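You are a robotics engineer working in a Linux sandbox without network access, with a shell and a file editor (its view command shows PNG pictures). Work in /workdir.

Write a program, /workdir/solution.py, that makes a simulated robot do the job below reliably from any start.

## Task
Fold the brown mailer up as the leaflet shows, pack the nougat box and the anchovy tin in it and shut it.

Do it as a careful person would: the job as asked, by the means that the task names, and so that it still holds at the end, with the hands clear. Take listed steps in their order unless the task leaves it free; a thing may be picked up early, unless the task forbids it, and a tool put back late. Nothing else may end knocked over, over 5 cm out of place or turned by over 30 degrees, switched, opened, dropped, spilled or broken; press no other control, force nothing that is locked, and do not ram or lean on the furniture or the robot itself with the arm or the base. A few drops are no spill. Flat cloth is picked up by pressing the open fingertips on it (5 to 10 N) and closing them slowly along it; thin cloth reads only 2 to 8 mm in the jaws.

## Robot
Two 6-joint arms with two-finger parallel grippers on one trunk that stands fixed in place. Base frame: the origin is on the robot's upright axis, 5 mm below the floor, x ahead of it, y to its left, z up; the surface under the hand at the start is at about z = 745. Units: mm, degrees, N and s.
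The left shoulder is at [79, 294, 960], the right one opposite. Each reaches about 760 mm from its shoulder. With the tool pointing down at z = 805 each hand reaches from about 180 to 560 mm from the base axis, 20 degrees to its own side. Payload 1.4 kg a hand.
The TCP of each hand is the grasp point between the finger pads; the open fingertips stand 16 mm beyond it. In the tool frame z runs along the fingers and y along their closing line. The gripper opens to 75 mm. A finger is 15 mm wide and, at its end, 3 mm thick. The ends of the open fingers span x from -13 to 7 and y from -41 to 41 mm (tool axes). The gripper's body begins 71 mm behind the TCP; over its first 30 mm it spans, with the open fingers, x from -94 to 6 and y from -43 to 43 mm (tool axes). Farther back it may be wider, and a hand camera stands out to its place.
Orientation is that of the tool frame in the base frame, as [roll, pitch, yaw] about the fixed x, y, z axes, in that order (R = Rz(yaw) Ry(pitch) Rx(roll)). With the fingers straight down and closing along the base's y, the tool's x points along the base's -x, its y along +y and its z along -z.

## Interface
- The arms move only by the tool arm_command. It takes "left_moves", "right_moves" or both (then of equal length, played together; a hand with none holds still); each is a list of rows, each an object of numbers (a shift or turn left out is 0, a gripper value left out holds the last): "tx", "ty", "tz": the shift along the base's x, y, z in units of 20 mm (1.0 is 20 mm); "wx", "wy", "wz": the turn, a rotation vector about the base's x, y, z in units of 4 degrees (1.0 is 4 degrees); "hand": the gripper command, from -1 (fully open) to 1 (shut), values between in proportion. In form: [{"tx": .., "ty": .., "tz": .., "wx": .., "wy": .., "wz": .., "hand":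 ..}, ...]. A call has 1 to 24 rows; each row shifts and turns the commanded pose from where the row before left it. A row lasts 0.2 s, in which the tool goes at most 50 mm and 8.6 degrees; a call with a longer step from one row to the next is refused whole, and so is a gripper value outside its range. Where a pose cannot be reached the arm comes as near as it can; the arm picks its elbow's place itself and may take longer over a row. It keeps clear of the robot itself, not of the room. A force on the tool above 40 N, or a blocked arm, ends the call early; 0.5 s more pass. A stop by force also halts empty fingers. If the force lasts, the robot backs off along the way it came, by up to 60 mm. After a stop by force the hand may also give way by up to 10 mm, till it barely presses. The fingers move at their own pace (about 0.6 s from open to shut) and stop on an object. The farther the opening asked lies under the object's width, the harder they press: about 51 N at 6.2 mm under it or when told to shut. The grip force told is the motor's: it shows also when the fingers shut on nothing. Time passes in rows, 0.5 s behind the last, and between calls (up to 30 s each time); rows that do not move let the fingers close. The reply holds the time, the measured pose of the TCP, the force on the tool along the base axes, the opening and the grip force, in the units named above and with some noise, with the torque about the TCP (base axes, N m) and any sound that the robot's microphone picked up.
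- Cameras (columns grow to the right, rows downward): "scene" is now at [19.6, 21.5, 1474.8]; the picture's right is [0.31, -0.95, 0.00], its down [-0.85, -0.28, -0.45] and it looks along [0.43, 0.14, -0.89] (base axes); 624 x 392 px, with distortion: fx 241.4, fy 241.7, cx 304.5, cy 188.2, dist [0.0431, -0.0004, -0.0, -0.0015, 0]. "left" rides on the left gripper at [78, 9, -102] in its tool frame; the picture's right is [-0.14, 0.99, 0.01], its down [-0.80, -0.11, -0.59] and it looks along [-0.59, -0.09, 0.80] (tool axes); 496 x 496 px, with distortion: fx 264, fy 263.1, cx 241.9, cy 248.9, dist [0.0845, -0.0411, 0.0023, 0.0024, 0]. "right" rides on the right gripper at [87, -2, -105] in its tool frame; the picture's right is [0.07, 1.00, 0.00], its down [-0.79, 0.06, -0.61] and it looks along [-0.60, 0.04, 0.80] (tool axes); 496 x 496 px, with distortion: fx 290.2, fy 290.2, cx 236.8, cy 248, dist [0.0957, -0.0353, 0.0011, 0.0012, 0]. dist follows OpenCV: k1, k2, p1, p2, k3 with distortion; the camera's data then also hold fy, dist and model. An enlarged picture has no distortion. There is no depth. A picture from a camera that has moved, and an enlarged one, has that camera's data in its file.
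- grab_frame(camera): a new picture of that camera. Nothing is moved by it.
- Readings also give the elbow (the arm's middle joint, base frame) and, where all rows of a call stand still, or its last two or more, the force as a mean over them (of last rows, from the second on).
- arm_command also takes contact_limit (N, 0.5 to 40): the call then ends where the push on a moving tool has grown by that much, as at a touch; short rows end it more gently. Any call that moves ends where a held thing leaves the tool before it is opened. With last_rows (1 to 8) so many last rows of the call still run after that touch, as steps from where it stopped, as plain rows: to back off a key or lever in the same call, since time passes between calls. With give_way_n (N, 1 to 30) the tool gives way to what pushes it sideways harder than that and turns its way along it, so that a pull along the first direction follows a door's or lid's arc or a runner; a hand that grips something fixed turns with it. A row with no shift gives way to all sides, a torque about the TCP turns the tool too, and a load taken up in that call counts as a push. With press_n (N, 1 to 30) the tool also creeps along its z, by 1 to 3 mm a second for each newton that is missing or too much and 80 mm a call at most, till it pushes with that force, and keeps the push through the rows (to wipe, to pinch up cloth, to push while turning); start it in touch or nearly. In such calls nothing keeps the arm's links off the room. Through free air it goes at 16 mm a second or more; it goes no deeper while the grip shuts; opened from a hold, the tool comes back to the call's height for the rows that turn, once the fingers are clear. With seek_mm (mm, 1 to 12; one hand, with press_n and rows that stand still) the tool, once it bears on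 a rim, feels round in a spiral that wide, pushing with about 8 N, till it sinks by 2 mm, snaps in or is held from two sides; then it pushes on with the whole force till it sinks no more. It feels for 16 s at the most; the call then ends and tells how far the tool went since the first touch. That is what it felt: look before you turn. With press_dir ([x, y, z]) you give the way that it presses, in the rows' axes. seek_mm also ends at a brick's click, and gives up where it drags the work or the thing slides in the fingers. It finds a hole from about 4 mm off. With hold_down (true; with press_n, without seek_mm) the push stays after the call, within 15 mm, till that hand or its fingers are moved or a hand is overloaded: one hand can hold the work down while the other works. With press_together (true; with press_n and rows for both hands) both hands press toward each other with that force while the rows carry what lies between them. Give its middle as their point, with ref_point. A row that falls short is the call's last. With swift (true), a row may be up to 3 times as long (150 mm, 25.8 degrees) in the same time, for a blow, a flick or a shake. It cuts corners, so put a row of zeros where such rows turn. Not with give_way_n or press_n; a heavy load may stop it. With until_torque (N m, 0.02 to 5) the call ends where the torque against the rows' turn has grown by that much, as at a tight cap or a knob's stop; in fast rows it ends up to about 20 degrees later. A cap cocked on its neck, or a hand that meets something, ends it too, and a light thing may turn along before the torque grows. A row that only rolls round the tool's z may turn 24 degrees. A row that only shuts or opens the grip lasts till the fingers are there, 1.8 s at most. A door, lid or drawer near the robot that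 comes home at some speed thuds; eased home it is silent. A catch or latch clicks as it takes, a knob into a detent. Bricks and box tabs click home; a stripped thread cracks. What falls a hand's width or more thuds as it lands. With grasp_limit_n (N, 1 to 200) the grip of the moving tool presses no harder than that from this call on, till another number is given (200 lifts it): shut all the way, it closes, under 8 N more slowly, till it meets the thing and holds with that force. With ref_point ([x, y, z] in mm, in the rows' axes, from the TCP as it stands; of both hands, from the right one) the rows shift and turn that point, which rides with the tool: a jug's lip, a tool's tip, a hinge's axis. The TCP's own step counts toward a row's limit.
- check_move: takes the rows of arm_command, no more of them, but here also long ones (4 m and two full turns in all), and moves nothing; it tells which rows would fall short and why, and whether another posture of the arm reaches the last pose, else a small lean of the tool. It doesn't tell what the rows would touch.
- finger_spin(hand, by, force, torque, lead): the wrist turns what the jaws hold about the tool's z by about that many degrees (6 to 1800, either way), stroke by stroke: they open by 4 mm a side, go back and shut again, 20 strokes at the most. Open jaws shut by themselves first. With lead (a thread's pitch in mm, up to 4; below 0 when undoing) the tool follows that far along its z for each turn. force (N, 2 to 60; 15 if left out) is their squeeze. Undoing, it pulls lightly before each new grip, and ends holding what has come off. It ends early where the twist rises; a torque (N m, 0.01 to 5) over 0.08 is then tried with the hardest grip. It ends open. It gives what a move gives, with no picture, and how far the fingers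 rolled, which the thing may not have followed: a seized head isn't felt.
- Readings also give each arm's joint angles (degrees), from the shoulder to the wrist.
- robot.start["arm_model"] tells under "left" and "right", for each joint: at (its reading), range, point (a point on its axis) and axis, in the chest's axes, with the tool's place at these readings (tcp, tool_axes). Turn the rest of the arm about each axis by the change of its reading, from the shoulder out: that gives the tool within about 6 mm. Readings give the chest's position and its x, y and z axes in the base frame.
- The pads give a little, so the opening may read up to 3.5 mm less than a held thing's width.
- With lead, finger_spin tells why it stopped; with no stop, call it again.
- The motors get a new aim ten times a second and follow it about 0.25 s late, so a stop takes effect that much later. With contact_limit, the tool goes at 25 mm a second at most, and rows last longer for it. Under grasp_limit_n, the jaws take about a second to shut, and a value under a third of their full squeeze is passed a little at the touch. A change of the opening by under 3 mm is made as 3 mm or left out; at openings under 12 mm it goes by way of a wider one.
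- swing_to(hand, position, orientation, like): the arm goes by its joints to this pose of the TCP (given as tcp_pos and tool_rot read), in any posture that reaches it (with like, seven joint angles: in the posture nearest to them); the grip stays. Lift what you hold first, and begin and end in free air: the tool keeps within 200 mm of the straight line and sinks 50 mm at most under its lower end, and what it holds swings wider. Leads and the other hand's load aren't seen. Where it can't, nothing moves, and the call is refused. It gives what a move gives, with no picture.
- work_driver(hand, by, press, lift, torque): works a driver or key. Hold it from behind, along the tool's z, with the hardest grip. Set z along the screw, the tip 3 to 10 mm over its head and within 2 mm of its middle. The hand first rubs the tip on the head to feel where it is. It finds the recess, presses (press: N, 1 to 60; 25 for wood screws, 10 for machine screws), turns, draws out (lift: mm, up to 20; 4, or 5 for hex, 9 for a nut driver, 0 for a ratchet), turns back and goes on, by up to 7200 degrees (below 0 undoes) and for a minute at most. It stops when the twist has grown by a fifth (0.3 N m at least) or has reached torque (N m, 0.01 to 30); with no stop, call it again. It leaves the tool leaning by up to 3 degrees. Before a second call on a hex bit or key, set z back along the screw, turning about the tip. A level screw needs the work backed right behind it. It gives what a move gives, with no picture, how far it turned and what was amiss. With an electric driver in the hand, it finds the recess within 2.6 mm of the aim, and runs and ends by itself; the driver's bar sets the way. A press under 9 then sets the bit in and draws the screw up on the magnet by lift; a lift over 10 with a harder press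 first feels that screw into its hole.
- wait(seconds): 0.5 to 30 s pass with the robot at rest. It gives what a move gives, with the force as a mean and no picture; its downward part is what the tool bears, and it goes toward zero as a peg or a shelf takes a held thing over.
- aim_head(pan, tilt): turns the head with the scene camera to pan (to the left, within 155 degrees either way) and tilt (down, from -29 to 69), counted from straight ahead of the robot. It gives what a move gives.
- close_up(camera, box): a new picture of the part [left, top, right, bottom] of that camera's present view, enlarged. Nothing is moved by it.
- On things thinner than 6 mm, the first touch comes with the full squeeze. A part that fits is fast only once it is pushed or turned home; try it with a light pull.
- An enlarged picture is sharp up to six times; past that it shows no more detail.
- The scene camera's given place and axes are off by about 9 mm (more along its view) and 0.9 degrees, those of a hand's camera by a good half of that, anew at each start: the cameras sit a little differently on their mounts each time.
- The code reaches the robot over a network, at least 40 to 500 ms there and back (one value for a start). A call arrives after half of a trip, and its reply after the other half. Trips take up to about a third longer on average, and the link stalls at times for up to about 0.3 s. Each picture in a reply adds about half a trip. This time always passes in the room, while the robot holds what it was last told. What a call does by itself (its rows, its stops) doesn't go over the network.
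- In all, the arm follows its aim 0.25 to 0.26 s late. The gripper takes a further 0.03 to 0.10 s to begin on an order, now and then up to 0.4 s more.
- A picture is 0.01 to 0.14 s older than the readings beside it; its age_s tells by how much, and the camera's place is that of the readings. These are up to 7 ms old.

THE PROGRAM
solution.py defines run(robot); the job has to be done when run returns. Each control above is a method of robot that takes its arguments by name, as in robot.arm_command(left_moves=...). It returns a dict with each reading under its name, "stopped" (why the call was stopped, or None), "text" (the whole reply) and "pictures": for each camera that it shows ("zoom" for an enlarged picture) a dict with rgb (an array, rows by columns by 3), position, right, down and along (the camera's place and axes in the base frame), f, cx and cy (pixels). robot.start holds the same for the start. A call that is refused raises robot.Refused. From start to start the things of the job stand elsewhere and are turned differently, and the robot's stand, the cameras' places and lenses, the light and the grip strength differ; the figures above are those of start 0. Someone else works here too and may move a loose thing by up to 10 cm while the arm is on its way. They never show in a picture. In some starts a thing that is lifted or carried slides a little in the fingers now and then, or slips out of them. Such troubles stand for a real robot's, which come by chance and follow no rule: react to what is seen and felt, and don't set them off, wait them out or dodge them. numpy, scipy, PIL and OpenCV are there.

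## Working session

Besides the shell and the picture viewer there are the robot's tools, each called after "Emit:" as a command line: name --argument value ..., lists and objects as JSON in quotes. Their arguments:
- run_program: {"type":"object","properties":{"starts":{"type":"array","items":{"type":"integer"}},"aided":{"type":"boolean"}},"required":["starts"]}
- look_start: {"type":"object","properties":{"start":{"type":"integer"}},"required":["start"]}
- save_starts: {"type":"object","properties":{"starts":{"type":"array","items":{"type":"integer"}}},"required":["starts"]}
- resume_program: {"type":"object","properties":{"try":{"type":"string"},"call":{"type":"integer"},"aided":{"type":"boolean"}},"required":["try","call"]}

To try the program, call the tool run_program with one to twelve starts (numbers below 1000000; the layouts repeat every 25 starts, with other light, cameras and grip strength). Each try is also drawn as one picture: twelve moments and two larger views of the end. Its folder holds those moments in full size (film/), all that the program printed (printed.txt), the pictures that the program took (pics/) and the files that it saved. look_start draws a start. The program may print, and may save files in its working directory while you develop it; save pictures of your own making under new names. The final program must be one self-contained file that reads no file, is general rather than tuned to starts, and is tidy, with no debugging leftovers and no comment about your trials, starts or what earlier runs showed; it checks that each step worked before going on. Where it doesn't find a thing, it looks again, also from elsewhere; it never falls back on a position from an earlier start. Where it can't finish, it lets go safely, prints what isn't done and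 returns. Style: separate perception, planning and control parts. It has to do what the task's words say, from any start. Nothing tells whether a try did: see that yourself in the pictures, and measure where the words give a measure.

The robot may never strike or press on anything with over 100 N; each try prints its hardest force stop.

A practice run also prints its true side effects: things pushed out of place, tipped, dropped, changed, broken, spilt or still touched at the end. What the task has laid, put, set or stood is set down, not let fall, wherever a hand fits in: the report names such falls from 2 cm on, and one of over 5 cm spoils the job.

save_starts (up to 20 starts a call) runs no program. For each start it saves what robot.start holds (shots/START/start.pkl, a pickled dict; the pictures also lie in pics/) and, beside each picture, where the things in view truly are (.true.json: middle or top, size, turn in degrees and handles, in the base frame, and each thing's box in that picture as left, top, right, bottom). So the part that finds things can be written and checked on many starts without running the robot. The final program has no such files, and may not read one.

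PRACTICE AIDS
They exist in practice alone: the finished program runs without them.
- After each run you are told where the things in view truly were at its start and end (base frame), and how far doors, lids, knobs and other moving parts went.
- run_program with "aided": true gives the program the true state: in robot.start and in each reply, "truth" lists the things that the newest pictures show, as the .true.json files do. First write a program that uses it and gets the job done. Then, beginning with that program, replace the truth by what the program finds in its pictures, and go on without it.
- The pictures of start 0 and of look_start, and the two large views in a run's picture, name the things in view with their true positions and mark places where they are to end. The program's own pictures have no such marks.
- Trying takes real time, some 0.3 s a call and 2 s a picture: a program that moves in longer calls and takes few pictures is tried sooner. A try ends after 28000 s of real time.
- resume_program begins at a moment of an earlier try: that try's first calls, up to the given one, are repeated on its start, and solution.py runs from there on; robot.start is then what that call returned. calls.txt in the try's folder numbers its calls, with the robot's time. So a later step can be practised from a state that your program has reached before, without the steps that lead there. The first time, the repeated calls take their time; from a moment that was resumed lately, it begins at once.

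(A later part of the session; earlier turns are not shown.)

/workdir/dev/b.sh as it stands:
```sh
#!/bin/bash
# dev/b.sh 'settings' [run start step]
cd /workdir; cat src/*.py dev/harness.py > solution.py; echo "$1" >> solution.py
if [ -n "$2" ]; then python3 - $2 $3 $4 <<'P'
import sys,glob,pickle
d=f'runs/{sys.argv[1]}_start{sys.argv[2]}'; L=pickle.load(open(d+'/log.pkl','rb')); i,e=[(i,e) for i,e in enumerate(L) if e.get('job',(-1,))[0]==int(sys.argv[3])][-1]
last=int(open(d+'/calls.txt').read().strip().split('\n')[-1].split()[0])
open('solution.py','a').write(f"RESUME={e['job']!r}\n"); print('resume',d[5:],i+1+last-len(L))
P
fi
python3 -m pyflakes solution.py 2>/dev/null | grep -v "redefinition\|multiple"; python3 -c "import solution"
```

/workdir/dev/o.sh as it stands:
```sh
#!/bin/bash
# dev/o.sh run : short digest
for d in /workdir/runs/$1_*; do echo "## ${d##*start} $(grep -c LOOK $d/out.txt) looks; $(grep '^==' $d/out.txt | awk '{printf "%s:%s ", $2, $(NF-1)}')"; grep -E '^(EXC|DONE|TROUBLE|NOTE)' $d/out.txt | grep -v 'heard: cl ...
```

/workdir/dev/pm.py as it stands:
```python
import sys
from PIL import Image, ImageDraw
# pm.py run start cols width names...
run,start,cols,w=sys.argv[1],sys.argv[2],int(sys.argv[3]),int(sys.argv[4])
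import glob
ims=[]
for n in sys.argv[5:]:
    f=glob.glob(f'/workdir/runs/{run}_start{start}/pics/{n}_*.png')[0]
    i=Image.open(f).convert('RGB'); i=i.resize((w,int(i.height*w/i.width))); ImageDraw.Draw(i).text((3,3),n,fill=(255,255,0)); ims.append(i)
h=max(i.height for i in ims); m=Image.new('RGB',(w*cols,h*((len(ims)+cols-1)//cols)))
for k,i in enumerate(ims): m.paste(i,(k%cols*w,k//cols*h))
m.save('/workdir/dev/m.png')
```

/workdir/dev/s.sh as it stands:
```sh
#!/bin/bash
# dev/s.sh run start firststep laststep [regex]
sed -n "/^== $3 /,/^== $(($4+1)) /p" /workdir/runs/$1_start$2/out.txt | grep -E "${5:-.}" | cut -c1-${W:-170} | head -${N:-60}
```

```bash
cd /workdir && sed -n 1,135p src/e_hands.py; ls runs/089_start7005/pics | tail -12; sed -n 640,672p runs/089_start7005/calls.txt | tr '\n' ';'
```

```text
# ======================================================================================
# Control: what the hands do to the mailer and the goods
# ======================================================================================

CREASE_SET = 0.58  # a crease that is held bent for some seconds keeps this share of the bend


class Hands:
    """The single operations. Each starts from the mailer as last seen and leaves it as it is expected to be."""

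    def __init__(self, body):
        self.body = body
        self.left, self.right = self.body.arms["left"], self.body.arms["right"]
        self.mailer = None
        self.presses = 0  # on the side that was rolled last
        self.draws = 0  # at the back wall

    @property
    def tabs_clicked(self):
        """Whether both tabs of the side that was rolled last have clicked into their slots."""
        return self.body.clicks >= 2

    # --- Basic moves

    def travel(self, arm, way, height=150):
        """Waypoints through free air to a pose, passing over the work at this height or more."""
        level = self.mailer.centre[2] + height
        return [replace(arm.aloft(arm.goal, level), speed=35), replace(arm.aloft(way, level), speed=40, by_joints=True),
                replace(way, speed=30)]

    def rest(self, *arms):
        away = [arm for arm in arms or (self.left, self.right) if np.linalg.norm(arm.goal.p - READY[arm.hand]) > 1]
        if away:
            self.body.move({arm: self.travel(arm, Way(READY[arm.hand], DOWN), 200) for arm in away})
        for arm in away:
            if arm.astray:
                self.body.swing(arm, READY[arm.hand])

    def stand_aside(self, *arms):
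        """Takes the hands out of each other's way and out of the head's view of the table."""
        self.body.move({arm: [replace(arm.aloft(arm.goal, READY[arm.hand][2] - 20), speed=35), aside(arm.hand)]
                        for arm in arms or (self.left, self.right)})

    def in_turn(self, action):
        """Does something with each hand, the less loaded first. One that is held up tries again after the other."""
        waiting = sorted((self.left, self.right), key=lambda arm: np.linalg.norm(arm.load))
        for arm in waiting * 3:
            with suppress(Trouble):
                if arm in waiting:
                    action(arm)
                    waiting.remove(arm)

    def withdraw(self, arm):
        """Lets go of whatever the hand holds or presses, and draws it back."""
        here = arm.aloft(arm.here, 0)
        arm.move(replace(here, rows=3, **SLACK), Way(width=min(75, arm.opening + 14 * (arm.opening > 1.5)), rows=4),
                 arm.aloft(here.back(70, speed=10), 0))
        self.rest(arm)
        self.stand_aside(arm)

    def expect(self, angles):
        self.mailer = self.mailer.folded(angles)

    def press(self, arm, way, force):
        """Presses the fingertips down, and no harder than it takes for the force to be felt."""
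        arm.move(*self.travel(arm, way.above(15)), replace(way, speed=6), Way(force=-0.7 * force * Z, rows=4))
        arm.move(Way(force=-min(force, 1.75 * force - arm.felt[2]) * Z, rows=2))

    def lift_off(self, arm):
        arm.move(Way(rows=4, **SLACK), arm.goal.above(15, speed=8))

    def take(self, arm, grip, opening=55, approach=45):
        """Closes the jaws on a panel's faces."""
        way = grip.way(self.mailer, width=opening, **SLACK)
        arm.move(way.back(approach), replace(way, speed=12), Way(width=0, rows=5), Way(rows=3), grasp_limit_n=35)
        if not 0.8 < arm.opening < 9:
            raise Trouble(f"the jaws missed the {grip.panel}")

    def carry(self, arm, grip, state, **load):
        """Takes a gripped panel along to another state of the mailer."""
        state = self.mailer.folded(state) if isinstance(state, dict) else state
        arm.move(*grip.path(self.mailer, state, arm.load[:3], **load))
        self.mailer = state

    def let_go(self, arm, opening=40, retreat=45):
        arm.move(Way(rows=3, **SLACK), Way(width=opening, rows=3), Way(), arm.goal.back(retreat, speed=15))

    def pry_up(self, arm, name, goal, along=0.0):
        """Raises a flat flap off the table by rocking the spanning jaws about the finger at its crease."""
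        span = Span.across(self.mailer, name, along)
        down = span.way(-3, 75, width=75)
        angle = self.mailer.angles[name]
        arm.move(*self.travel(arm, down.above(12 + span.depth * sin(angle))), Way(), replace(down, speed=4),
                 span.way(-3, 75, 22, 3, rows=3), Way())
        while angle < goal:
            arm.move(span.way(-3, span.depth * cos(angle) + 4, 24, 3 if angle < 5 else 0, width=0), Way(rows=8), grasp_limit_n=12)
            opening = arm.opening
            stroke = min(13 + 1.2 * angle, 55)
            arm.move(*span.swing(-3, stroke, opening, 24, stroke / 16))
            self.body.wait(4)
            self.note(f"stroke {opening} {self.body.readings[arm.hand+'_grip_force']}", arm, 1)
            slipped = arm.opening < opening - 15
            arm.move(span.way(stroke, 72, 16, width=72, rows=3), Way())
            if slipped:
                break
            angle += 0.9 * (CREASE_SET * (angle + stroke + 3) - angle)
            arm.move(*span.swing(stroke, -3, 72, 16))
        arm.move(Way(rows=3, **SLACK), arm.goal.back(8, speed=4), arm.goal.back(65, speed=20))
        self.expect({name: angle})

    def push_round(self, arm, push, goal, tool=None, dwell=6, most=22):
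        """Pushes a panel round to an angle, as hard as it takes, and holds it there for the crease to set."""
        effort, ahead = np.zeros(3), push.angle_of(arm.goal.p)
        for _ in range(50):
            angle = push.angle_of(arm.here.p)
            lag = push.lag(arm.here.p, ahead)
            effort = np.clip(effort + np.clip(0.17 * (lag - np.clip(lag, -1, 1) * (0, 1.5, 1.5)), -1.5, 1.5), -3, (most, 3, 3))
            ahead = min(ahead + 12, angle + 20, goal)
            arm.move(Way(push.at(ahead), tool and tool(ahead), push.frame(ahead) @ effort, rows=2))
            angle > 125 and self.trace(f"{angle:.0f}/{effort[0]:.0f}")
            dwell -= angle > goal - 5 or effort[0] == most
            if dwell < 0:
                break
        self.note("pushed", arm, 1)
        rest = CREASE_SET * angle
        arm.move(*[Way(push.at(a), tool and tool(a), max(0, a - rest) / (angle - rest) * push.frame(a) @ effort)
                   for a in np.linspace(angle, rest - 8, 10)])

    def slide(self, plan, height=80):
        """Slides and turns what lies flat on the table, under the fingertips of one hand or of both."""
        plans = {self.body.arms[hand]: ways for hand, ways in plan.items()}
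        self.body.move({arm: self.travel(arm, ways[0].above(15, **SLACK), height) for arm, ways in plans.items()})
        self.body.move({arm: [replace(ways[0], speed=5, **SLACK), Way(force=-7 * Z, rows=3)] for arm, ways in plans.items()})
        self.body.follow({arm: ways + ways[-1:] * 2 for arm, ways in plans.items()}, most=vec(4, 4, 0))
        self.note(f"slid {[w[-1].p.round().tolist() for w in plan.values()]}", list(plans)[0])
706_right.json
706_right.png
726_zoom.json
726_zoom.png
728_zoom.json
728_zoom.png
756_zoom.json
756_zoom.png
780_zoom.json
780_zoom.png
804_zoom.json
804_zoom.png
640 1253.3 s close_up;641 1257.4 s arm_command;642 1257.5 s close_up;643 1261.4 s arm_command;644 1264.8 s arm_command;645 1265.9 s wait;646 1266.0 s grab_frame;647 1272.2 s arm_command;648 1274.1 s arm_command;649 1279.5 s arm_command;650 1285.1 s arm_command;651 1286.5 s arm_command;652 1289.5 s arm_command;653 1290.3 s arm_command;654 1291.1 s arm_command;655 1292.0 s arm_command;656 1292.9 s arm_command;657 1293.7 s arm_command;658 1294.5 s arm_command;659 1295.3 s arm_command;660 1296.2 s arm_command;661 1297.1 s arm_command;662 1297.9 s arm_command;663 1301.5 s arm_command;664 1305.8 s arm_command;665 1309.4 s arm_command;666 1309.5 s close_up;667 1313.5 s arm_command;668 1313.7 s close_up;669 1319.8 s arm_command;670 1320.8 s arm_command;671 1326.2 s arm_command;672 1327.5 s arm_command;
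```

```bash
cd /workdir && python3 dev/pm.py 089 7005 3 420 726 728 756 780 804 && dev/b.sh '' && ls runs/089_start7005/film
```

```text
00_0s.png
01_45s.png
02_96s.png
03_151s.png
04_241s.png
05_370s.png
06_508s.png
07_665s.png
08_825s.png
09_1019s.png
10_1261s.png
11_1478s.png
```

View /workdir/dev/m.png

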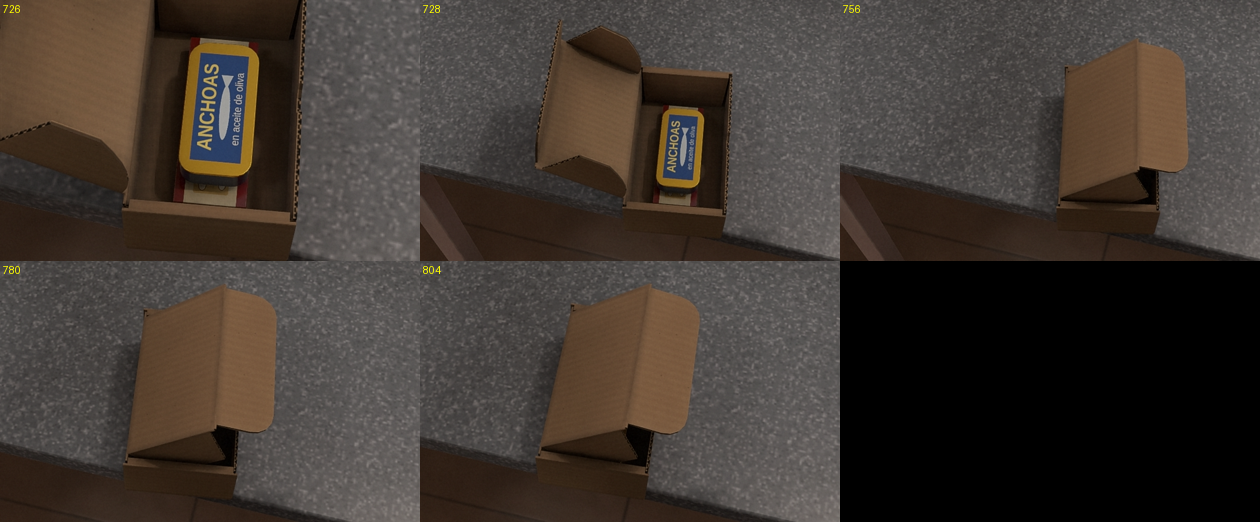

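Emit:
run_program --starts '[7005,7105,8001,8003,8004,8007]' --aided true

```text
start 7005: the program ran to its end; ended at 1481 s after 805 calls; force stops 0; side effects: none; picture: runs/090_start7005/film.png
truly, at the start (base frame, mm): brown mailer middle [450.0, -121.0, 748.0], turned -107.0 degrees; nougat box middle [595.0, 167.0, 755.0], turned 126.0 degrees; brown mailer inside top [454.0, -122.0, 750.0], turned -107.0 degrees; anchovy tin middle [374.0, -380.0, 756.0], turned -35.0 degrees; brown mailer right inner wall middle [394.0, -304.0, 748.0], turned to 0.0 degrees (shut 90.0, open 0.0); brown mailer right wall top middle [404.0, -272.0, 748.0], turned to 0.0 degrees (shut 90.0, open 0.0); brown mailer right outer wall middle [414.0, -240.0, 748.0], turned to -0.0 degrees (shut 90.0, open 0.0); brown mailer right front ear middle [337.0, -205.0, 748.0], turned to -0.0 degrees (shut 90.0, open 0.0); brown mailer right back ear middle [496.0, -254.0, 748.0], turned to -0.0 degrees (shut 90.0, open 0.0); brown mailer front wall middle [370.0, -96.0, 748.0], turned to 0.0 degrees (shut 90.0, open 0.0); brown mailer right lid wing middle [580.0, -270.0, 748.0], turned to 0.0 degrees (shut 90.0, open 0.0); brown mailer back wall middle [531.0, -146.0, 748.0], turned to -0.0 degrees (shut 90.0, open 0.0); piston middle [388.0, 671.0, 771.0], turned -46.0 degrees; brown mailer lid middle [610.0, -170.0, 748.0], turned to -0.0 degrees (shut 90.0, open 0.0); steel barrel middle [528.0, 643.0, 792.0], turned -44.0 degrees; mailer leaflet middle [636.0, -547.0, 879.0], turned -113.0 degrees
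truly, at the end (base frame, mm): brown mailer left wall top middle [332.0, 8.0, 809.0], turned to 92.8 degrees (shut 90.0, open 0.0); brown mailer front wall middle [422.0, -47.0, 778.0], turned to 89.2 degrees (shut 90.0, open 0.0); brown mailer tuck flap middle [422.0, -44.0, 777.0], turned to 88.2 degrees (shut 90.0, open 0.0); brown mailer left lid wing middle [341.0, 9.0, 784.0], turned to 91.1 degrees (shut 90.0, open 0.0); brown mailer left outer wall middle [329.0, 8.0, 779.0], turned to 89.6 degrees (shut 90.0, open 0.0); brown mailer left inner wall middle [336.0, 8.0, 779.0], turned to 86.6 degrees (shut 90.0, open 0.0); brown mailer lid middle [422.0, 7.0, 807.0], turned to 91.3 degrees (shut 90.0, open 0.0); brown mailer left back ear middle [332.0, 38.0, 777.0], turned to 89.5 degrees (shut 90.0, open 0.0); brown mailer back wall middle [423.0, 61.0, 779.0], turned to 91.2 degrees (shut 90.0, open 0.0); brown mailer right front ear middle [512.0, -24.0, 778.0], turned to 89.5 degrees (shut 90.0, open 0.0); brown mailer right wall top middle [513.0, 6.0, 809.0], turned to 91.3 degrees (shut 90.0, open 0.0); brown mailer right lid wing middle [502.0, 7.0, 784.0], turned to 94.9 degrees (shut 90.0, open 0.0); brown mailer right inner wall middle [509.0, 6.0, 779.0], turned to 88.0 degrees (shut 90.0, open 0.0); brown mailer right outer wall middle [516.0, 6.0, 779.0], turned to 89.6 degrees (shut 90.0, open 0.0); piston middle [388.0, 671.0, 771.0], turned -46.0 degrees; steel barrel middle [528.0, 643.0, 792.0], turned -44.0 degrees
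truly, parts that move: brown mailer right inner wall turns from 90 (shut) to 0 (open) degrees: 0 at the start, 0 to 109.9 on the way, 88 at the end; brown mailer right wall top turns from 90 (shut) to 0 (open) degrees: 0 at the start, -0.1 to 99 on the way, 91.3 at the end; brown mailer right outer wall turns from 90 (shut) to 0 (open) degrees: -0 at the start, -0 to 90.4 on the way, 89.6 at the end; brown mailer right front ear turns from 90 (shut) to 0 (open) degrees: -0 at the start, -73.9 to 146.4 on the way, 89.5 at the end; brown mailer right back ear turns from 90 (shut) to 0 (open) degrees: -0 at the start, -74.3 to 145.8 on the way, 89.5 at the end; brown mailer front wall turns from 90 (shut) to 0 (open) degrees: 0 at the start, 0 to 159.7 on the way, 89.2 at the end; brown mailer right lid wing turns from 90 (shut) to 0 (open) degrees: 0 at the start, 0 to 163.9 on the way, 94.9 at the end; brown mailer back wall turns from 90 (shut) to 0 (open) degrees: -0 at the start, -0.2 to 159.8 on the way, 91.2 at the end

start 7105: the program ran to its end; ended at 1563 s after 774 calls; force stops 0; side effects: none; picture: runs/090_start7105/film.png
truly, at the start (base frame, mm): brown mailer middle [450.0, -121.0, 748.0], turned -107.0 degrees; nougat box middle [595.0, 167.0, 755.0], turned 126.0 degrees; brown mailer inside top [454.0, -122.0, 750.0], turned -107.0 degrees; anchovy tin middle [374.0, -380.0, 756.0], turned -35.0 degrees; brown mailer right front ear middle [337.0, -205.0, 748.0], turned to -0.0 degrees (shut 90.0, open 0.0); brown mailer right inner wall middle [394.0, -304.0, 748.0], turned to 0.0 degrees (shut 90.0, open 0.0); brown mailer right wall top middle [404.0, -272.0, 748.0], turned to 0.0 degrees (shut 90.0, open 0.0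); brown mailer right outer wall middle [414.0, -240.0, 748.0], turned to -0.0 degrees (shut 90.0, open 0.0); brown mailer front wall middle [370.0, -96.0, 748.0], turned to 0.0 degrees (shut 90.0, open 0.0); brown mailer right back ear middle [496.0, -254.0, 748.0], turned to -0.0 degrees (shut 90.0, open 0.0); brown mailer back wall middle [531.0, -146.0, 748.0], turned to -0.0 degrees (shut 90.0, open 0.0); piston middle [388.0, 671.0, 771.0], turned -46.0 degrees; brown mailer right lid wing middle [580.0, -270.0, 748.0], turned to 0.0 degrees (shut 90.0, open 0.0); brown mailer left front ear middle [404.0, 12.0, 748.0], turned to -0.0 degrees (shut 90.0, open 0.0); steel barrel middle [528.0, 643.0, 792.0], turned -44.0 degrees; brown mailer left outer wall middle [487.0, -3.0, 748.0], turned to -0.0 degrees (shut 90.0, open 0.0)
truly, at the end (base frame, mm): brown mailer middle [429.0, 3.0, 748.0], turned 0.0 degrees; brown mailer left wall top middle [339.0, 3.0, 809.0], turned to 92.9 degrees (shut 90.0, open 0.0); brown mailer front wall middle [429.0, -52.0, 778.0], turned to 89.4 degrees (shut 90.0, open 0.0); brown mailer tuck flap middle [429.0, -49.0, 777.0], turned to 88.1 degrees (shut 90.0, open 0.0); brown mailer left lid wing middle [347.0, 4.0, 784.0], turned to 91.2 degrees (shut 90.0, open 0.0); brown mailer left outer wall middle [335.0, 3.0, 779.0], turned to 89.6 degrees (shut 90.0, open 0.0); brown mailer left inner wall middle [342.0, 3.0, 779.0], turned to 86.5 degrees (shut 90.0, open 0.0); brown mailer lid middle [429.0, 3.0, 807.0], turned to 91.5 degrees (shut 90.0, open 0.0); brown mailer right front ear middle [519.0, -28.0, 777.0], turned to 89.5 degrees (shut 90.0, open 0.0); brown mailer back wall middle [429.0, 56.0, 779.0], turned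 to 91.1 degrees (shut 90.0, open 0.0); brown mailer right wall top middle [519.0, 2.0, 809.0], turned to 92.2 degrees (shut 90.0, open 0.0); brown mailer right lid wing middle [509.0, 3.0, 784.0], turned to 94.3 degrees (shut 90.0, open 0.0); brown mailer right inner wall middle [515.0, 2.0, 779.0], turned to 87.1 degrees (shut 90.0, open 0.0); brown mailer right outer wall middle [522.0, 2.0, 779.0], turned to 89.6 degrees (shut 90.0, open 0.0); piston middle [388.0, 671.0, 771.0], turned -46.0 degrees; steel barrel middle [528.0, 643.0, 792.0], turned -44.0 degrees
truly, parts that move: brown mailer right front ear turns from 90 (shut) to 0 (open) degrees: -0 at the start, -74.5 to 145.7 on the way, 89.5 at the end; brown mailer right inner wall turns from 90 (shut) to 0 (open) degrees: 0 at the start, 0 to 102.7 on the way, 87.1 at the end; brown mailer right wall top turns from 90 (shut) to 0 (open) degrees: 0 at the start, 0 to 99.6 on the way, 92.2 at the end; brown mailer right outer wall turns from 90 (shut) to 0 (open) degrees: -0 at the start, -0 to 90.4 on the way, 89.6 at the end; brown mailer front wall turns from 90 (shut) to 0 (open) degrees: 0 at the start, 0 to 159.9 on the way, 89.4 at the end; brown mailer right back ear turns from 90 (shut) to 0 (open) degrees: -0 at the start, -73.9 to 145.7 on the way, 89.5 at the end; brown mailer back wall turns from 90 (shut) to 0 (open) degrees: -0 at the start, -0.4 to 159.6 on the way, 91.1 at the end; brown mailer right lid wing turns from 90 (shut) to 0 (open) degrees: 0 at the start, 0 to 161.1 on the way, 94.3 at the end

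start 8001: the program ran to its end; ended at 1484 s after 762 calls; force stops 0; side effects: none; picture: runs/090_start8001/film.png
truly, at the start (base frame, mm): brown mailer middle [480.0, 114.0, 744.0], turned -72.0 degrees; nougat box middle [461.0, 516.0, 751.0], turned -109.0 degrees; brown mailer inside top [484.0, 115.0, 745.0], turned -72.0 degrees; anchovy tin middle [535.0, -206.0, 752.0], turned -36.0 degrees; steel barrel middle [235.0, 754.0, 790.0], turned -127.0 degrees; brown mailer left inner wall middle [421.0, 296.0, 744.0], turned to 0.0 degrees (shut 90.0, open 0.0); brown mailer left wall top middle [431.0, 264.0, 744.0], turned to 0.0 degrees (shut 90.0, open 0.0); brown mailer left front ear middle [366.0, 197.0, 744.0], turned to -0.0 degrees (shut 90.0, open 0.0); brown mailer left outer wall middle [442.0, 232.0, 744.0], turned to -0.0 degrees (shut 90.0, open 0.0)
truly, at the end (base frame, mm): brown mailer left front ear middle [321.0, -12.0, 773.0], turned to 89.5 degrees (shut 90.0, open 0.0); brown mailer left wall top middle [322.0, 18.0, 805.0], turned to 92.7 degrees (shut 90.0, open 0.0); brown mailer front wall middle [411.0, -36.0, 774.0], turned to 89.4 degrees (shut 90.0, open 0.0); brown mailer tuck flap middle [411.0, -33.0, 773.0], turned to 88.1 degrees (shut 90.0, open 0.0); brown mailer left lid wing middle [332.0, 19.0, 780.0], turned to 95.2 degrees (shut 90.0, open 0.0); brown mailer left outer wall middle [318.0, 18.0, 774.0], turned to 89.6 degrees (shut 90.0, open 0.0); brown mailer left inner wall middle [325.0, 18.0, 774.0], turned to 86.6 degrees (shut 90.0, open 0.0); brown mailer lid middle [412.0, 18.0, 802.0], turned to 91.5 degrees (shut 90.0, open 0.0); brown mailer back wall middle [412.0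, 71.0, 774.0], turned to 91.0 degrees (shut 90.0, open 0.0); brown mailer right front ear middle [502.0, -13.0, 773.0], turned to 89.5 degrees (shut 90.0, open 0.0); brown mailer right wall top middle [502.0, 18.0, 805.0], turned to 91.3 degrees (shut 90.0, open 0.0); brown mailer right lid wing middle [492.0, 19.0, 780.0], turned to 94.7 degrees (shut 90.0, open 0.0); brown mailer right inner wall middle [498.0, 18.0, 775.0], turned to 88.0 degrees (shut 90.0, open 0.0); brown mailer right outer wall middle [505.0, 18.0, 774.0], turned to 89.6 degrees (shut 90.0, open 0.0)
truly, parts that move: brown mailer left inner wall turns from 90 (shut) to 0 (open) degrees: 0 at the start, 0 to 110.3 on the way, 86.6 at the end; brown mailer left wall top turns from 90 (shut) to 0 (open) degrees: 0 at the start, 0 to 99.7 on the way, 92.7 at the end; brown mailer left front ear turns from 90 (shut) to 0 (open) degrees: -0 at the start, -76.1 to 146.6 on the way, 89.5 at the end; brown mailer left outer wall turns from 90 (shut) to 0 (open) degrees: -0 at the start, -0.1 to 90.4 on the way, 89.6 at the end; brown mailer left back ear turns from 90 (shut) to 0 (open) degrees: 0 at the start, -74.5 to 145.8 on the way, 89.5 at the end; brown mailer front wall turns from 90 (shut) to 0 (open) degrees: 0 at the start, 0 to 160.4 on the way, 89.4 at the end; brown mailer back wall turns from 90 (shut) to 0 (open) degrees: -0 at the start, -0 to 159.9 on the way, 91 at the end; brown mailer right front ear turns from 90 (shut) to 0 (open) degrees: -0 at the start, -76.1 to 143.5 on the way, 89.5 at the end

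start 8003: the program ran to its end; ended at 1601 s after 793 calls; force stops 1, the hardest at 40 N; side effects: none; picture: runs/090_start8003/film.png
truly, at the start (base frame, mm): brown mailer middle [375.0, -83.0, 743.0], turned -83.0 degrees; nougat box middle [499.0, 216.0, 750.0], turned 142.0 degrees; brown mailer inside top [379.0, -83.0, 745.0], turned -83.0 degrees; anchovy tin middle [349.0, -456.0, 752.0], turned 149.0 degrees; brown mailer right wall top middle [394.0, -240.0, 743.0], turned to -0.0 degrees (shut 90.0, open 0.0); brown mailer right outer wall middle [390.0, -206.0, 743.0], turned to -0.0 degrees (shut 90.0, open 0.0); brown mailer right front ear middle [306.0, -206.0, 743.0], turned to -0.0 degrees (shut 90.0, open 0.0); brown mailer right inner wall middle [398.0, -273.0, 743.0], turned to 0.0 degrees (shut 90.0, open 0.0); brown mailer right back ear middle [471.0, -186.0, 743.0], turned to -0.0 degrees (shut 90.0, open 0.0); brown mailer front wall middle [291.0, -94.0, 743.0], turned to 0.0 degrees (shut 90.0, open 0.0); brown mailer back wall middle [459.0, -73.0, 743.0], turned to -0.0 degrees (shut 90.0, open 0.0); brown mailer right lid wing middle [554.0, -167.0, 743.0], turned to 0.0 degrees (shut 90.0, open 0.0); piston middle [223.0, 640.0, 767.0], turned -96.0 degrees; steel barrel middle [363.0, 678.0, 787.0], turned -155.0 degrees; brown mailer lid middle [541.0, -63.0, 743.0], turned to -0.0 degrees (shut 90.0, open 0.0); brown mailer left front ear middle [278.0, 19.0, 743.0], turned to -0.0 degrees (shut 90.0, open 0.0)
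truly, at the end (base frame, mm): brown mailer left wall top middle [322.0, 6.0, 804.0], turned to 92.7 degrees (shut 90.0, open 0.0); brown mailer front wall middle [412.0, -48.0, 773.0], turned to 89.4 degrees (shut 90.0, open 0.0); brown mailer tuck flap middle [412.0, -45.0, 773.0], turned to 88.1 degrees (shut 90.0, open 0.0); brown mailer left lid wing middle [331.0, 7.0, 780.0], turned to 89.5 degrees (shut 90.0, open 0.0); brown mailer left outer wall middle [319.0, 6.0, 774.0], turned to 89.6 degrees (shut 90.0, open 0.0); brown mailer left inner wall middle [326.0, 6.0, 774.0], turned to 86.7 degrees (shut 90.0, open 0.0); brown mailer lid middle [413.0, 6.0, 802.0], turned to 91.5 degrees (shut 90.0, open 0.0); brown mailer left back ear middle [323.0, 36.0, 772.0], turned to 89.5 degrees (shut 90.0, open 0.0); brown mailer right front ear middle [503.0, -25.0, 773.0], turned to 89.5 degrees (shut 90.0, open 0.0); brown mailer right wall top middle [503.0, 6.0, 804.0], turned to 92.7 degrees (shut 90.0, open 0.0); brown mailer back wall middle [413.0, 59.0, 774.0], turned to 91.0 degrees (shut 90.0, open 0.0); brown mailer right lid wing middle [494.0, 7.0, 780.0], turned to 92.5 degrees (shut 90.0, open 0.0); brown mailer right inner wall middle [499.0, 6.0, 774.0], turned to 86.6 degrees (shut 90.0, open 0.0); steel barrel middle [363.0, 678.0, 787.0], turned -155.0 degrees; brown mailer right outer wall middle [506.0, 6.0, 774.0], turned to 89.6 degrees (shut 90.0, open 0.0); mailer leaflet middle [544.0, -526.0, 874.0], turned -109.0 degrees
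truly, parts that move: brown mailer right wall top turns from 90 (shut) to 0 (open) degrees: -0 at the start, -0.1 to 99.5 on the way, 92.7 at the end; brown mailer right outer wall turns from 90 (shut) to 0 (open) degrees: -0 at the start, -0 to 90.4 on the way, 89.6 at the end; brown mailer right front ear turns from 90 (shut) to 0 (open) degrees: -0 at the start, -75.5 to 146.6 on the way, 89.5 at the end; brown mailer right inner wall turns from 90 (shut) to 0 (open) degrees: 0 at the start, 0 to 102.5 on the way, 86.6 at the end; brown mailer right back ear turns from 90 (shut) to 0 (open) degrees: -0 at the start, -73.1 to 148.5 on the way, 89.5 at the end; brown mailer front wall turns from 90 (shut) to 0 (open) degrees: 0 at the start, 0 to 160.2 on the way, 89.4 at the end; brown mailer back wall turns from 90 (shut) to 0 (open) degrees: -0 at the start, -0.1 to 159.4 on the way, 91 at the end; brown mailer right lid wing turns from 90 (shut) to 0 (open) degrees: 0 at the start, 0 to 158.2 on the way, 92.5 at the end

start 8004: the program ran to its end; ended at 1537 s after 845 calls; force stops 0; side effects: none; picture: runs/090_start8004/film.png
truly, at the start (base frame, mm): brown mailer middle [405.0, 171.0, 734.0], turned -174.0 degrees; nougat box middle [393.0, 462.0, 741.0], turned 31.0 degrees; brown mailer inside top [406.0, 167.0, 736.0], turned -174.0 degrees; anchovy tin middle [382.0, -194.0, 743.0], turned 121.0 degrees; brown mailer right lid wing middle [320.0, -7.0, 734.0], turned to 0.0 degrees (shut 90.0, open 0.0); brown mailer right back ear middle [301.0, 76.0, 734.0], turned to 0.0 degrees (shut 90.0, open 0.0); brown mailer lid middle [423.0, 4.0, 734.0], turned to -0.0 degrees (shut 90.0, open 0.0); brown mailer right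 wall top middle [248.0, 154.0, 734.0], turned to -0.0 degrees (shut 90.0, open 0.0); brown mailer right outer wall middle [282.0, 157.0, 734.0], turned to -0.0 degrees (shut 90.0, open 0.0); brown mailer right inner wall middle [215.0, 150.0, 734.0], turned to -0.0 degrees (shut 90.0, open 0.0); brown mailer tuck flap middle [432.0, -75.0, 734.0], turned to -0.0 degrees (shut 90.0, open 0.0); brown mailer back wall middle [415.0, 86.0, 734.0], turned to -0.0 degrees (shut 90.0, open 0.0); piston middle [70.0, 772.0, 758.0], turned -113.0 degrees; steel barrel middle [234.0, 875.0, 778.0], turned -122.0 degrees; brown mailer right front ear middle [283.0, 241.0, 734.0], turned to -0.0 degrees (shut 90.0, open 0.0); brown mailer left lid wing middle [527.0, 15.0, 734.0], turned to 0.0 degrees (shut 90.0, open 0.0)
truly, at the end (base frame, mm): brown mailer left front ear middle [323.0, -13.0, 764.0], turned to 89.5 degrees (shut 90.0, open 0.0); brown mailer front wall middle [412.0, -40.0, 764.0], turned to 89.2 degrees (shut 90.0, open 0.0); brown mailer left wall top middle [324.0, 17.0, 795.0], turned to 92.6 degrees (shut 90.0, open 0.0); brown mailer tuck flap middle [412.0, -37.0, 764.0], turned to 88.2 degrees (shut 90.0, open 0.0); brown mailer left lid wing middle [332.0, 18.0, 771.0], turned to 91.4 degrees (shut 90.0, open 0.0); brown mailer left outer wall middle [320.0, 17.0, 765.0], turned to 89.6 degrees (shut 90.0, open 0.0); brown mailer left inner wall middle [327.0, 17.0, 765.0], turned to 86.8 degrees (shut 90.0, open 0.0); brown mailer lid middle [414.0, 15.0, 793.0], turned to 91.4 degrees (shut 90.0, open 0.0); brown mailer right front ear middle [503.0, -19.0, 764.0], turned to 89.5 degrees (shut 90.0, open 0.0); brown mailer back wall middle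 [415.0, 68.0, 765.0], turned to 91.2 degrees (shut 90.0, open 0.0); brown mailer right wall top middle [504.0, 12.0, 795.0], turned to 92.2 degrees (shut 90.0, open 0.0); mailer leaflet middle [637.0, -276.0, 865.0], turned -100.0 degrees; brown mailer right lid wing middle [494.0, 13.0, 771.0], turned to 93.3 degrees (shut 90.0, open 0.0); brown mailer right inner wall middle [500.0, 12.0, 765.0], turned to 87.2 degrees (shut 90.0, open 0.0); brown mailer right outer wall middle [507.0, 12.0, 765.0], turned to 89.6 degrees (shut 90.0, open 0.0)
truly, parts that move: brown mailer right lid wing turns from 90 (shut) to 0 (open) degrees: 0 at the start, 0 to 160.5 on the way, 93.3 at the end; brown mailer right back ear turns from 90 (shut) to 0 (open) degrees: 0 at the start, -75.2 to 146.6 on the way, 89.5 at the end; brown mailer lid turns from 90 (shut) to 0 (open) degrees: -0 at the start, -98.5 to 91.5 on the way, 91.4 at the end; brown mailer right wall top turns from 90 (shut) to 0 (open) degrees: -0 at the start, -0 to 99.2 on the way, 92.2 at the end; brown mailer right outer wall turns from 90 (shut) to 0 (open) degrees: -0 at the start, -0 to 90.4 on the way, 89.6 at the end; brown mailer right inner wall turns from 90 (shut) to 0 (open) degrees: -0 at the start, -0 to 111.2 on the way, 87.2 at the end; brown mailer tuck flap turns from 90 (shut) to 0 (open) degrees: -0 at the start, -11.1 to 117.4 on the way, 88.2 at the end; brown mailer back wall turns from 90 (shut) to 0 (open) degrees: -0 at the start, -0 to 160.1 on the way, 91.2 at the end

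start 8007: the program ran to its end; ended at 1353 s after 771 calls; force stops 0; side effects: none; picture: runs/090_start8007/film.png
truly, at the start (base frame, mm): brown mailer middle [465.0, -73.0, 750.0], turned -105.0 degrees; nougat box middle [461.0, 237.0, 757.0], turned -81.0 degrees; brown mailer inside top [468.0, -74.0, 751.0], turned -105.0 degrees; anchovy tin middle [418.0, -465.0, 758.0], turned 104.0 degrees; brown mailer right front ear middle [355.0, -162.0, 750.0], turned to -0.0 degrees (shut 90.0, open 0.0); brown mailer left front ear middle [413.0, 58.0, 750.0], turned to -0.0 degrees (shut 90.0, open 0.0); brown mailer right inner wall middle [416.0, -258.0, 750.0], turned to 0.0 degrees (shut 90.0, open 0.0); brown mailer right wall top middle [425.0, -226.0, 750.0], turned to -0.0 degrees (shut 90.0, open 0.0); brown mailer right outer wall middle [433.0, -193.0, 750.0], turned to -0.0 degrees (shut 90.0, open 0.0); brown mailer front wall middle [383.0, -52.0, 750.0], turned to 0.0 degrees (shut 90.0, open 0.0); brown mailer left outer wall middle [496.0, 47.0, 750.0], turned to -0.0 degrees (shut 90.0, open 0.0); brown mailer left wall top middle [504.0, 80.0, 750.0], turned to 0.0 degrees (shut 90.0, open 0.0); brown mailer left inner wall middle [513.0, 112.0, 750.0], turned to 0.0 degrees (shut 90.0, open 0.0); brown mailer right back ear middle [516.0, -204.0, 750.0], turned to -0.0 degrees (shut 90.0, open 0.0); brown mailer left back ear middle [574.0, 16.0, 750.0], turned to 0.0 degrees (shut 90.0, open 0.0); brown mailer back wall middle [547.0, -94.0, 750.0], turned to -0.0 degrees (shut 90.0, open 0.0)
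truly, at the end (base frame, mm): brown mailer left front ear middle [317.0, -26.0, 779.0], turned to 89.5 degrees (shut 90.0, open 0.0); brown mailer left wall top middle [317.0, 4.0, 811.0], turned to 93.1 degrees (shut 90.0, open 0.0); brown mailer front wall middle [406.0, -52.0, 780.0], turned to 89.2 degrees (shut 90.0, open 0.0); brown mailer tuck flap middle [406.0, -49.0, 779.0], turned to 88.3 degrees (shut 90.0, open 0.0); brown mailer left lid wing middle [326.0, 5.0, 786.0], turned to 91.9 degrees (shut 90.0, open 0.0); brown mailer left outer wall middle [314.0, 4.0, 780.0], turned to 89.6 degrees (shut 90.0, open 0.0); brown mailer left inner wall middle [321.0, 4.0, 780.0], turned to 86.2 degrees (shut 90.0, open 0.0); steel barrel middle [389.0, 590.0, 800.0], turned -54.0 degrees; brown mailer lid middle [408.0, 3.0, 808.0], turned to 91.3 degrees (shut 90.0, open 0.0); piston middle [283.0, 602.0, 773.0], turned -64.0 degrees; brown mailer right front ear middle [497.0, -30.0, 779.0], turned to 89.5 degrees (shut 90.0, open 0.0); brown mailer back wall middle [409.0, 56.0, 780.0], turned to 91.2 degrees (shut 90.0, open 0.0); brown mailer right wall top middle [498.0, 1.0, 811.0], turned to 91.6 degrees (shut 90.0, open 0.0); brown mailer right lid wing middle [488.0, 2.0, 786.0], turned to 94.9 degrees (shut 90.0, open 0.0); brown mailer right inner wall middle [494.0, 1.0, 781.0], turned to 87.7 degrees (shut 90.0, open 0.0); brown mailer right outer wall middle [501.0, 1.0, 780.0], turned to 89.6 degrees (shut 90.0, open 0.0)
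truly, parts that move: brown mailer right front ear turns from 90 (shut) to 0 (open) degrees: -0 at the start, -78.9 to 145.6 on the way, 89.5 at the end; brown mailer left front ear turns from 90 (shut) to 0 (open) degrees: -0 at the start, -78.9 to 161.2 on the way, 89.5 at the end; brown mailer right inner wall turns from 90 (shut) to 0 (open) degrees: 0 at the start, 0 to 111.6 on the way, 87.7 at the end; brown mailer right wall top turns from 90 (shut) to 0 (open) degrees: -0 at the start, -0.1 to 99.5 on the way, 91.6 at the end; brown mailer right outer wall turns from 90 (shut) to 0 (open) degrees: -0 at the start, -0 to 90.4 on the way, 89.6 at the end; brown mailer front wall turns from 90 (shut) to 0 (open) degrees: 0 at the start, 0 to 161.3 on the way, 89.2 at the end; brown mailer left outer wall turns from 90 (shut) to 0 (open) degrees: -0 at the start, -0 to 90.4 on the way, 89.6 at the end; brown mailer left wall top turns from 90 (shut) to 0 (open) degrees: 0 at the start, 0 to 99.6 on the way, 93.1 at the end
```

```bash
cd /workdir && dev/o.sh 090; for s in 7005 7105 8001 8003 8004 8007; do echo "-- $s"; grep -E '^cal' runs/090_start$s/out.txt | sed 's/\[[^]]*\]//' ; N=30 dev/s.sh 090 $s 12 12; done
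```

```text
## 7005 30 looks; 0:t0 1:t121 2:t229 3:t332 4:t444 5:t583 6:t781 7:t1015 8:t1142 9:t1240 10:t1302 11:t1358 12:t1416 
NOTE 635 ['stopped in row 1 (left hand): the held thing left the tool'] ['operation', 'roll_side']
DONE
## 7105 26 looks; 0:t0 1:t143 2:t268 3:t388 4:t511 5:t671 6:t898 7:t1069 8:t1209 9:t1294 10:t1362 11:t1425 12:t1489 
NOTE 544 ['stopped in row 1 (right hand): the held thing left the tool'] ['operation', 'roll_side']
NOTE 610 ['stopped in row 1 (left hand): the held thing left the tool'] ['operation', 'roll_side']
DONE
## 8001 27 looks; 0:t0 1:t135 2:t250 3:t341 4:t459 5:t606 6:t820 7:t1005 8:t1142 9:t1224 10:t1290 11:t1356 12:t1413 
NOTE 529 ['stopped in row 1 (right hand): the held thing left the tool'] ['operation', 'roll_side']
NOTE 531 ['stopped in row 1 (right hand): the held thing left the tool'] ['operation', 'roll_side']
NOTE 596 ['stopped in row 1 (left hand): the held thing left the tool'] ['operation', 'roll_side']
NOTE 598 ['stopped in row 1 (left hand): the held thing left the tool'] ['operation', 'roll_side']
NOTE 599 ['stopped in row 2 (left hand): the held thing left the tool'] ['operation', 'roll_side']
DONE
## 8003 28 looks; 0:t0 1:t145 2:t208 3:t316 4:t492 5:t698 6:t925 7:t1095 8:t1230 9:t1335 10:t1403 11:t1465 12:t1528 
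NOTE 327 ['the right forearm leant on something, up to 7 N', 'stopped in row 2 (right hand): the force on the tool passed its limit at 40 N ['push_back_wall', 'push_round
TROUBLE a move was cut short: stopped in row 2 (right hand): the force on the tool passed its limi
NOTE 328 ['the right forearm leant on something, up to 5 N'] ['in_turn', 'withdraw']
NOTE 329 ['the right forearm leant on something, up to 5 N'] ['withdraw', 'rest']
NOTE 331 ['the right forearm leant on something, up to 5 N'] ['withdraw', 'stand_aside']
NOTE 332 ['the right forearm leant on something, up to 5 N'] ['in_turn', 'withdraw']
NOTE 368 ['the right forearm leant on something, up to 4 N'] ['raise_back_wall', 'push_back_wall']
NOTE 369 ['the right forearm leant on something, up to 4 N'] ['raise_back_wall', 'lift_off']
## 8004 30 looks; 0:t0 1:t128 2:t264 3:t400 4:t561 5:t699 6:t899 7:t1055 8:t1208 9:t1292 10:t1356 11:t1417 12:t1471 
NOTE 128 ['stopped in row 6 (right hand): the held thing left the tool'] ['carry', 'pick']
TROUBLE the jaws do not hold the packet
NOTE 608 ['stopped in row 1 (right hand): the held thing left the tool'] ['operation', 'roll_side']
NOTE 679 ['stopped in row 1 (left hand): the held thing left the tool'] ['operation', 'roll_side']
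DONE
## 8007 27 looks; 0:t0 1:t119 2:t173 3:t269 4:t381 5:t513 6:t770 7:t918 8:t1038 9:t1116 10:t1177 11:t1232 12:t1289 
NOTE 319 ['the right forearm leant on something, up to 4 N'] ['raise_back_wall', 'push_back_wall']
NOTE 610 ['stopped in row 1 (left hand): the held thing left the tool'] ['operation', 'roll_side']
DONE
-- 7005
cal left  [ 1.1 -0.8 -0.1 -0.7 -0.9  1.8] [-6.9 -2.5 10.7]
cal right  [ 0.9 -0.9 -0.1 -0.  -0.8  1.3] [ 6.7 -1.4 10.3]
== 12 shut the lid #770 t1416 cpu46
. lid138 #777 t1438 l e[-2 -3 5] F[0 -1 -1] w0.0 | 423 0 -1 bw=91 l=40
. tuck112 #783 t1447 r e[1 -2 -1] F[0 2 -1] w0.0 | 423 0 -1 l=42 t=115
. both159 #792 t1455 r e[2 -1 1] F[0 2 0] w0.0 | 422 7 -1 l=70 t=104
. both159 #793 t1455 l e[-2 1 -3] F[0 -1 -3] w0.0
. home170 #795 t1461 l e[-2 2 -3] F[0 -1 -3] w0.0 | 422 7 -1 l=81 t=97
. home180 #797 t1464 l e[-2 3 -3] F[0 0 -4] w0.0 | 422 7 -1 l=91 t=88
. home180 #799 t1467 l e[-2 3 -3] F[0 0 -7] w0.0 | 422 7 -1
. home180 #801 t1469 l e[-3 4 -4] F[0 0 -10] w0.0 | 422 7 -1
LOOK #804 t1478 q0.86 423 9 0 (+1 +2 +1 +1) bw=92 l=89(91) t=87
DONE
-- 7105
cal left  [ 0.9 -0.6 -0.1 -0.8 -0.9  1.6] [-6.4 -3.9  9.8]
cal right  [ 0.7 -0.8 -0.  -0.2 -0.7  1. ] [ 4.5 -2.8  8.6]
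== 12 shut the lid #739 t1489 cpu44
. lid138 #746 t1513 l e[1 -2 7] F[0 -1 -1] w0.0 | 429 -1 0 l=38
. tuck112 #752 t1523 r e[-2 -1 1] F[0 2 -1] w0.0 | 429 -1 0 t=116
. both159 #761 t1533 r e[0 -1 0] F[0 2 0] w0.0 | 429 2 0 l=66 t=112
. both159 #762 t1533 l e[0 0 -1] F[0 -1 -4] w0.0
. home170 #764 t1540 l e[0 1 1] F[0 -1 -3] w0.0 | 429 2 0 l=77 t=100
. home180 #766 t1544 l e[0 1 1] F[0 0 -4] w0.0 | 429 2 0 l=88 t=92
. home180 #768 t1547 l e[-1 2 -3] F[0 0 -7] w0.0 | 429 3 0 l=92 t=88
. home180 #770 t1550 l e[-2 3 -4] F[0 0 -10] w0.0 | 429 3 0
LOOK #773 t1560 q0.88 430 3 0 (+1 +0 +0 +0) bw=91 l=87(92) t=87
DONE
-- 8001
cal left  [ 0.3 -0.5 -0.3 -0.9 -1.   1.2] [-0.5 -4.   9.4]
cal right  [-0.2 -0.6  0.  -0.6 -0.   1.8] [-0.4 -3.7  8. ]
== 12 shut the lid #727 t1413 cpu37
. lid138 #734 t1436 l e[1 -2 7] F[0 -1 -1] w0.5 | 412 13 0 bw=91 l=41
. tuck112 #740 t1446 r e[1 0 2] F[0 2 -1] w0.0 | 412 14 0 l=43 t=114
. both159 #749 t1456 r e[0 0 -1] F[0 2 0] w0.0 | 412 18 0 l=68 t=107
. both159 #750 t1456 l e[1 2 1] F[0 -1 -4] w0.4
. home170 #752 t1462 l e[1 2 1] F[0 -1 -3] w0.2 | 412 18 0 l=79 t=99
. home180 #754 t1466 l e[1 3 0] F[0 0 -4] w0.2 | 412 18 0 l=92 t=88
. home180 #756 t1468 l e[1 3 -1] F[0 0 -7] w0.1 | 412 18 0
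. home180 #758 t1471 l e[0 4 -2] F[0 0 -10] w0.0 | 412 18 0
LOOK #761 t1481 q0.90 414 17 -0 (+2 -1 -2 -0) bw=91 l=89(92) t=87(88)
DONE
-- 8003
cal left  [ 0.2 -0.   0.7 -0.1  1.2  1.1] [ 22.9   3.9 -15.9]
cal right  [ 0.7 -0.7  0.2 -2.2 -1.6  2. ] [ 16.2   8.9 -19.3]
== 12 shut the lid #758 t1528 cpu41
. lid138 #765 t1552 l e[2 -2 5] F[0 -1 -1] w0.0 | 412 0 0 bw=91 l=40
. tuck112 #771 t1562 r e[1 -1 2] F[0 2 -1] w0.0 | 413 3 0 l=43 t=112
. both159 #780 t1572 r e[-1 -2 -1] F[0 2 0] w0.0 | 413 6 0 fw=90 l=67 t=107
. both159 #781 t1572 l e[3 0 0] F[0 -1 -4] w0.0
. home170 #783 t1579 l e[2 1 1] F[0 -1 -3] w0.0 | 413 6 0 l=77 t=100
. home180 #785 t1582 l e[2 2 -1] F[0 0 -4] w0.0 | 413 6 0 l=90 t=90
. home180 #787 t1585 l e[1 3 -4] F[0 0 -7] w0.0 | 413 6 0 l=92 t=88
. home180 #789 t1588 l e[1 4 -5] F[0 0 -10] w0.0 | 413 6 0
LOOK #792 t1598 q0.88 413 5 0 (-0 -1 -3 +0) bw=91 l=86(92) t=89
DONE
-- 8004
cal left  [-0.  -0.4  0.4 -1.  -0.4  1.2] [-21.6   5.4  11.3]
cal right  [-1.1 -0.8  0.6 -0.9  2.3 -0.6] [-23.    1.    7.4]
== 12 shut the lid #810 t1471 cpu41
. lid138 #817 t1494 l e[0 -3 6] F[0 -1 -1] w0.0 | 414 7 -1 bw=91 l=41
. tuck112 #823 t1503 r e[-1 0 2] F[0 2 -1] w0.0 | 415 8 -1 l=43 t=111
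. both159 #832 t1511 r e[-2 0 -1] F[0 2 0] w0.0 | 414 14 -2 l=70 t=104
. both159 #833 t1511 l e[0 2 -1] F[0 -1 -3] w0.0
. home170 #835 t1518 l e[-1 2 -1] F[0 -1 -3] w0.0 | 414 14 -2 l=81 t=98
. home180 #837 t1520 l e[-1 4 -1] F[0 0 -4] w0.0 | 414 15 -2 l=92 t=88
. home180 #839 t1523 l e[-1 4 -2] F[0 0 -7] w0.0 | 414 15 -2
. home180 #841 t1526 l e[-2 4 -3] F[0 0 -10] w0.0 | 414 14 -2
LOOK #844 t1534 q0.91 414 14 -2 (-0 -0 -1 -0) bw=91 l=90(91) t=84(88)
DONE
-- 8007
cal left  [ 1.3 -0.4  0.1  2.1  0.3 -0.3] [  7.   11.4 -10.9]
cal right  [ 1.6  0.2 -0.6 -4.9 -0.6  5.7] [-6.9 13.4 -5.1]
== 12 shut the lid #736 t1289 cpu40
. lid138 #743 t1311 l e[2 -5 5] F[0 -1 -1] w0.0 | 407 -7 0 bw=91 l=42
. tuck112 #749 t1320 r e[1 -3 0] F[0 2 -1] w0.0 | 408 -5 0 l=45 t=113
. both159 #758 t1328 r e[0 0 1] F[0 2 0] w0.0 | 407 3 -1 l=72 t=103
. both159 #759 t1328 l e[2 1 -2] F[0 -1 -2] w0.0
. home170 #761 t1334 l e[1 2 -2] F[0 -1 -3] w0.0 | 407 3 -1 l=82 t=97
. home180 #763 t1336 l e[1 3 -2] F[0 0 -4] w0.0 | 407 3 -1 l=91 t=88
. home180 #765 t1339 l e[1 3 -3] F[0 0 -7] w0.0 | 407 3 -1
. home180 #767 t1341 l e[0 4 -4] F[0 0 -10] w0.0 | 407 3 -1
LOOK #770 t1350 q0.89 412 7 0 (+4 +5 -5 +1) bw=91 l=89(91) t=87(88)
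DONE
```

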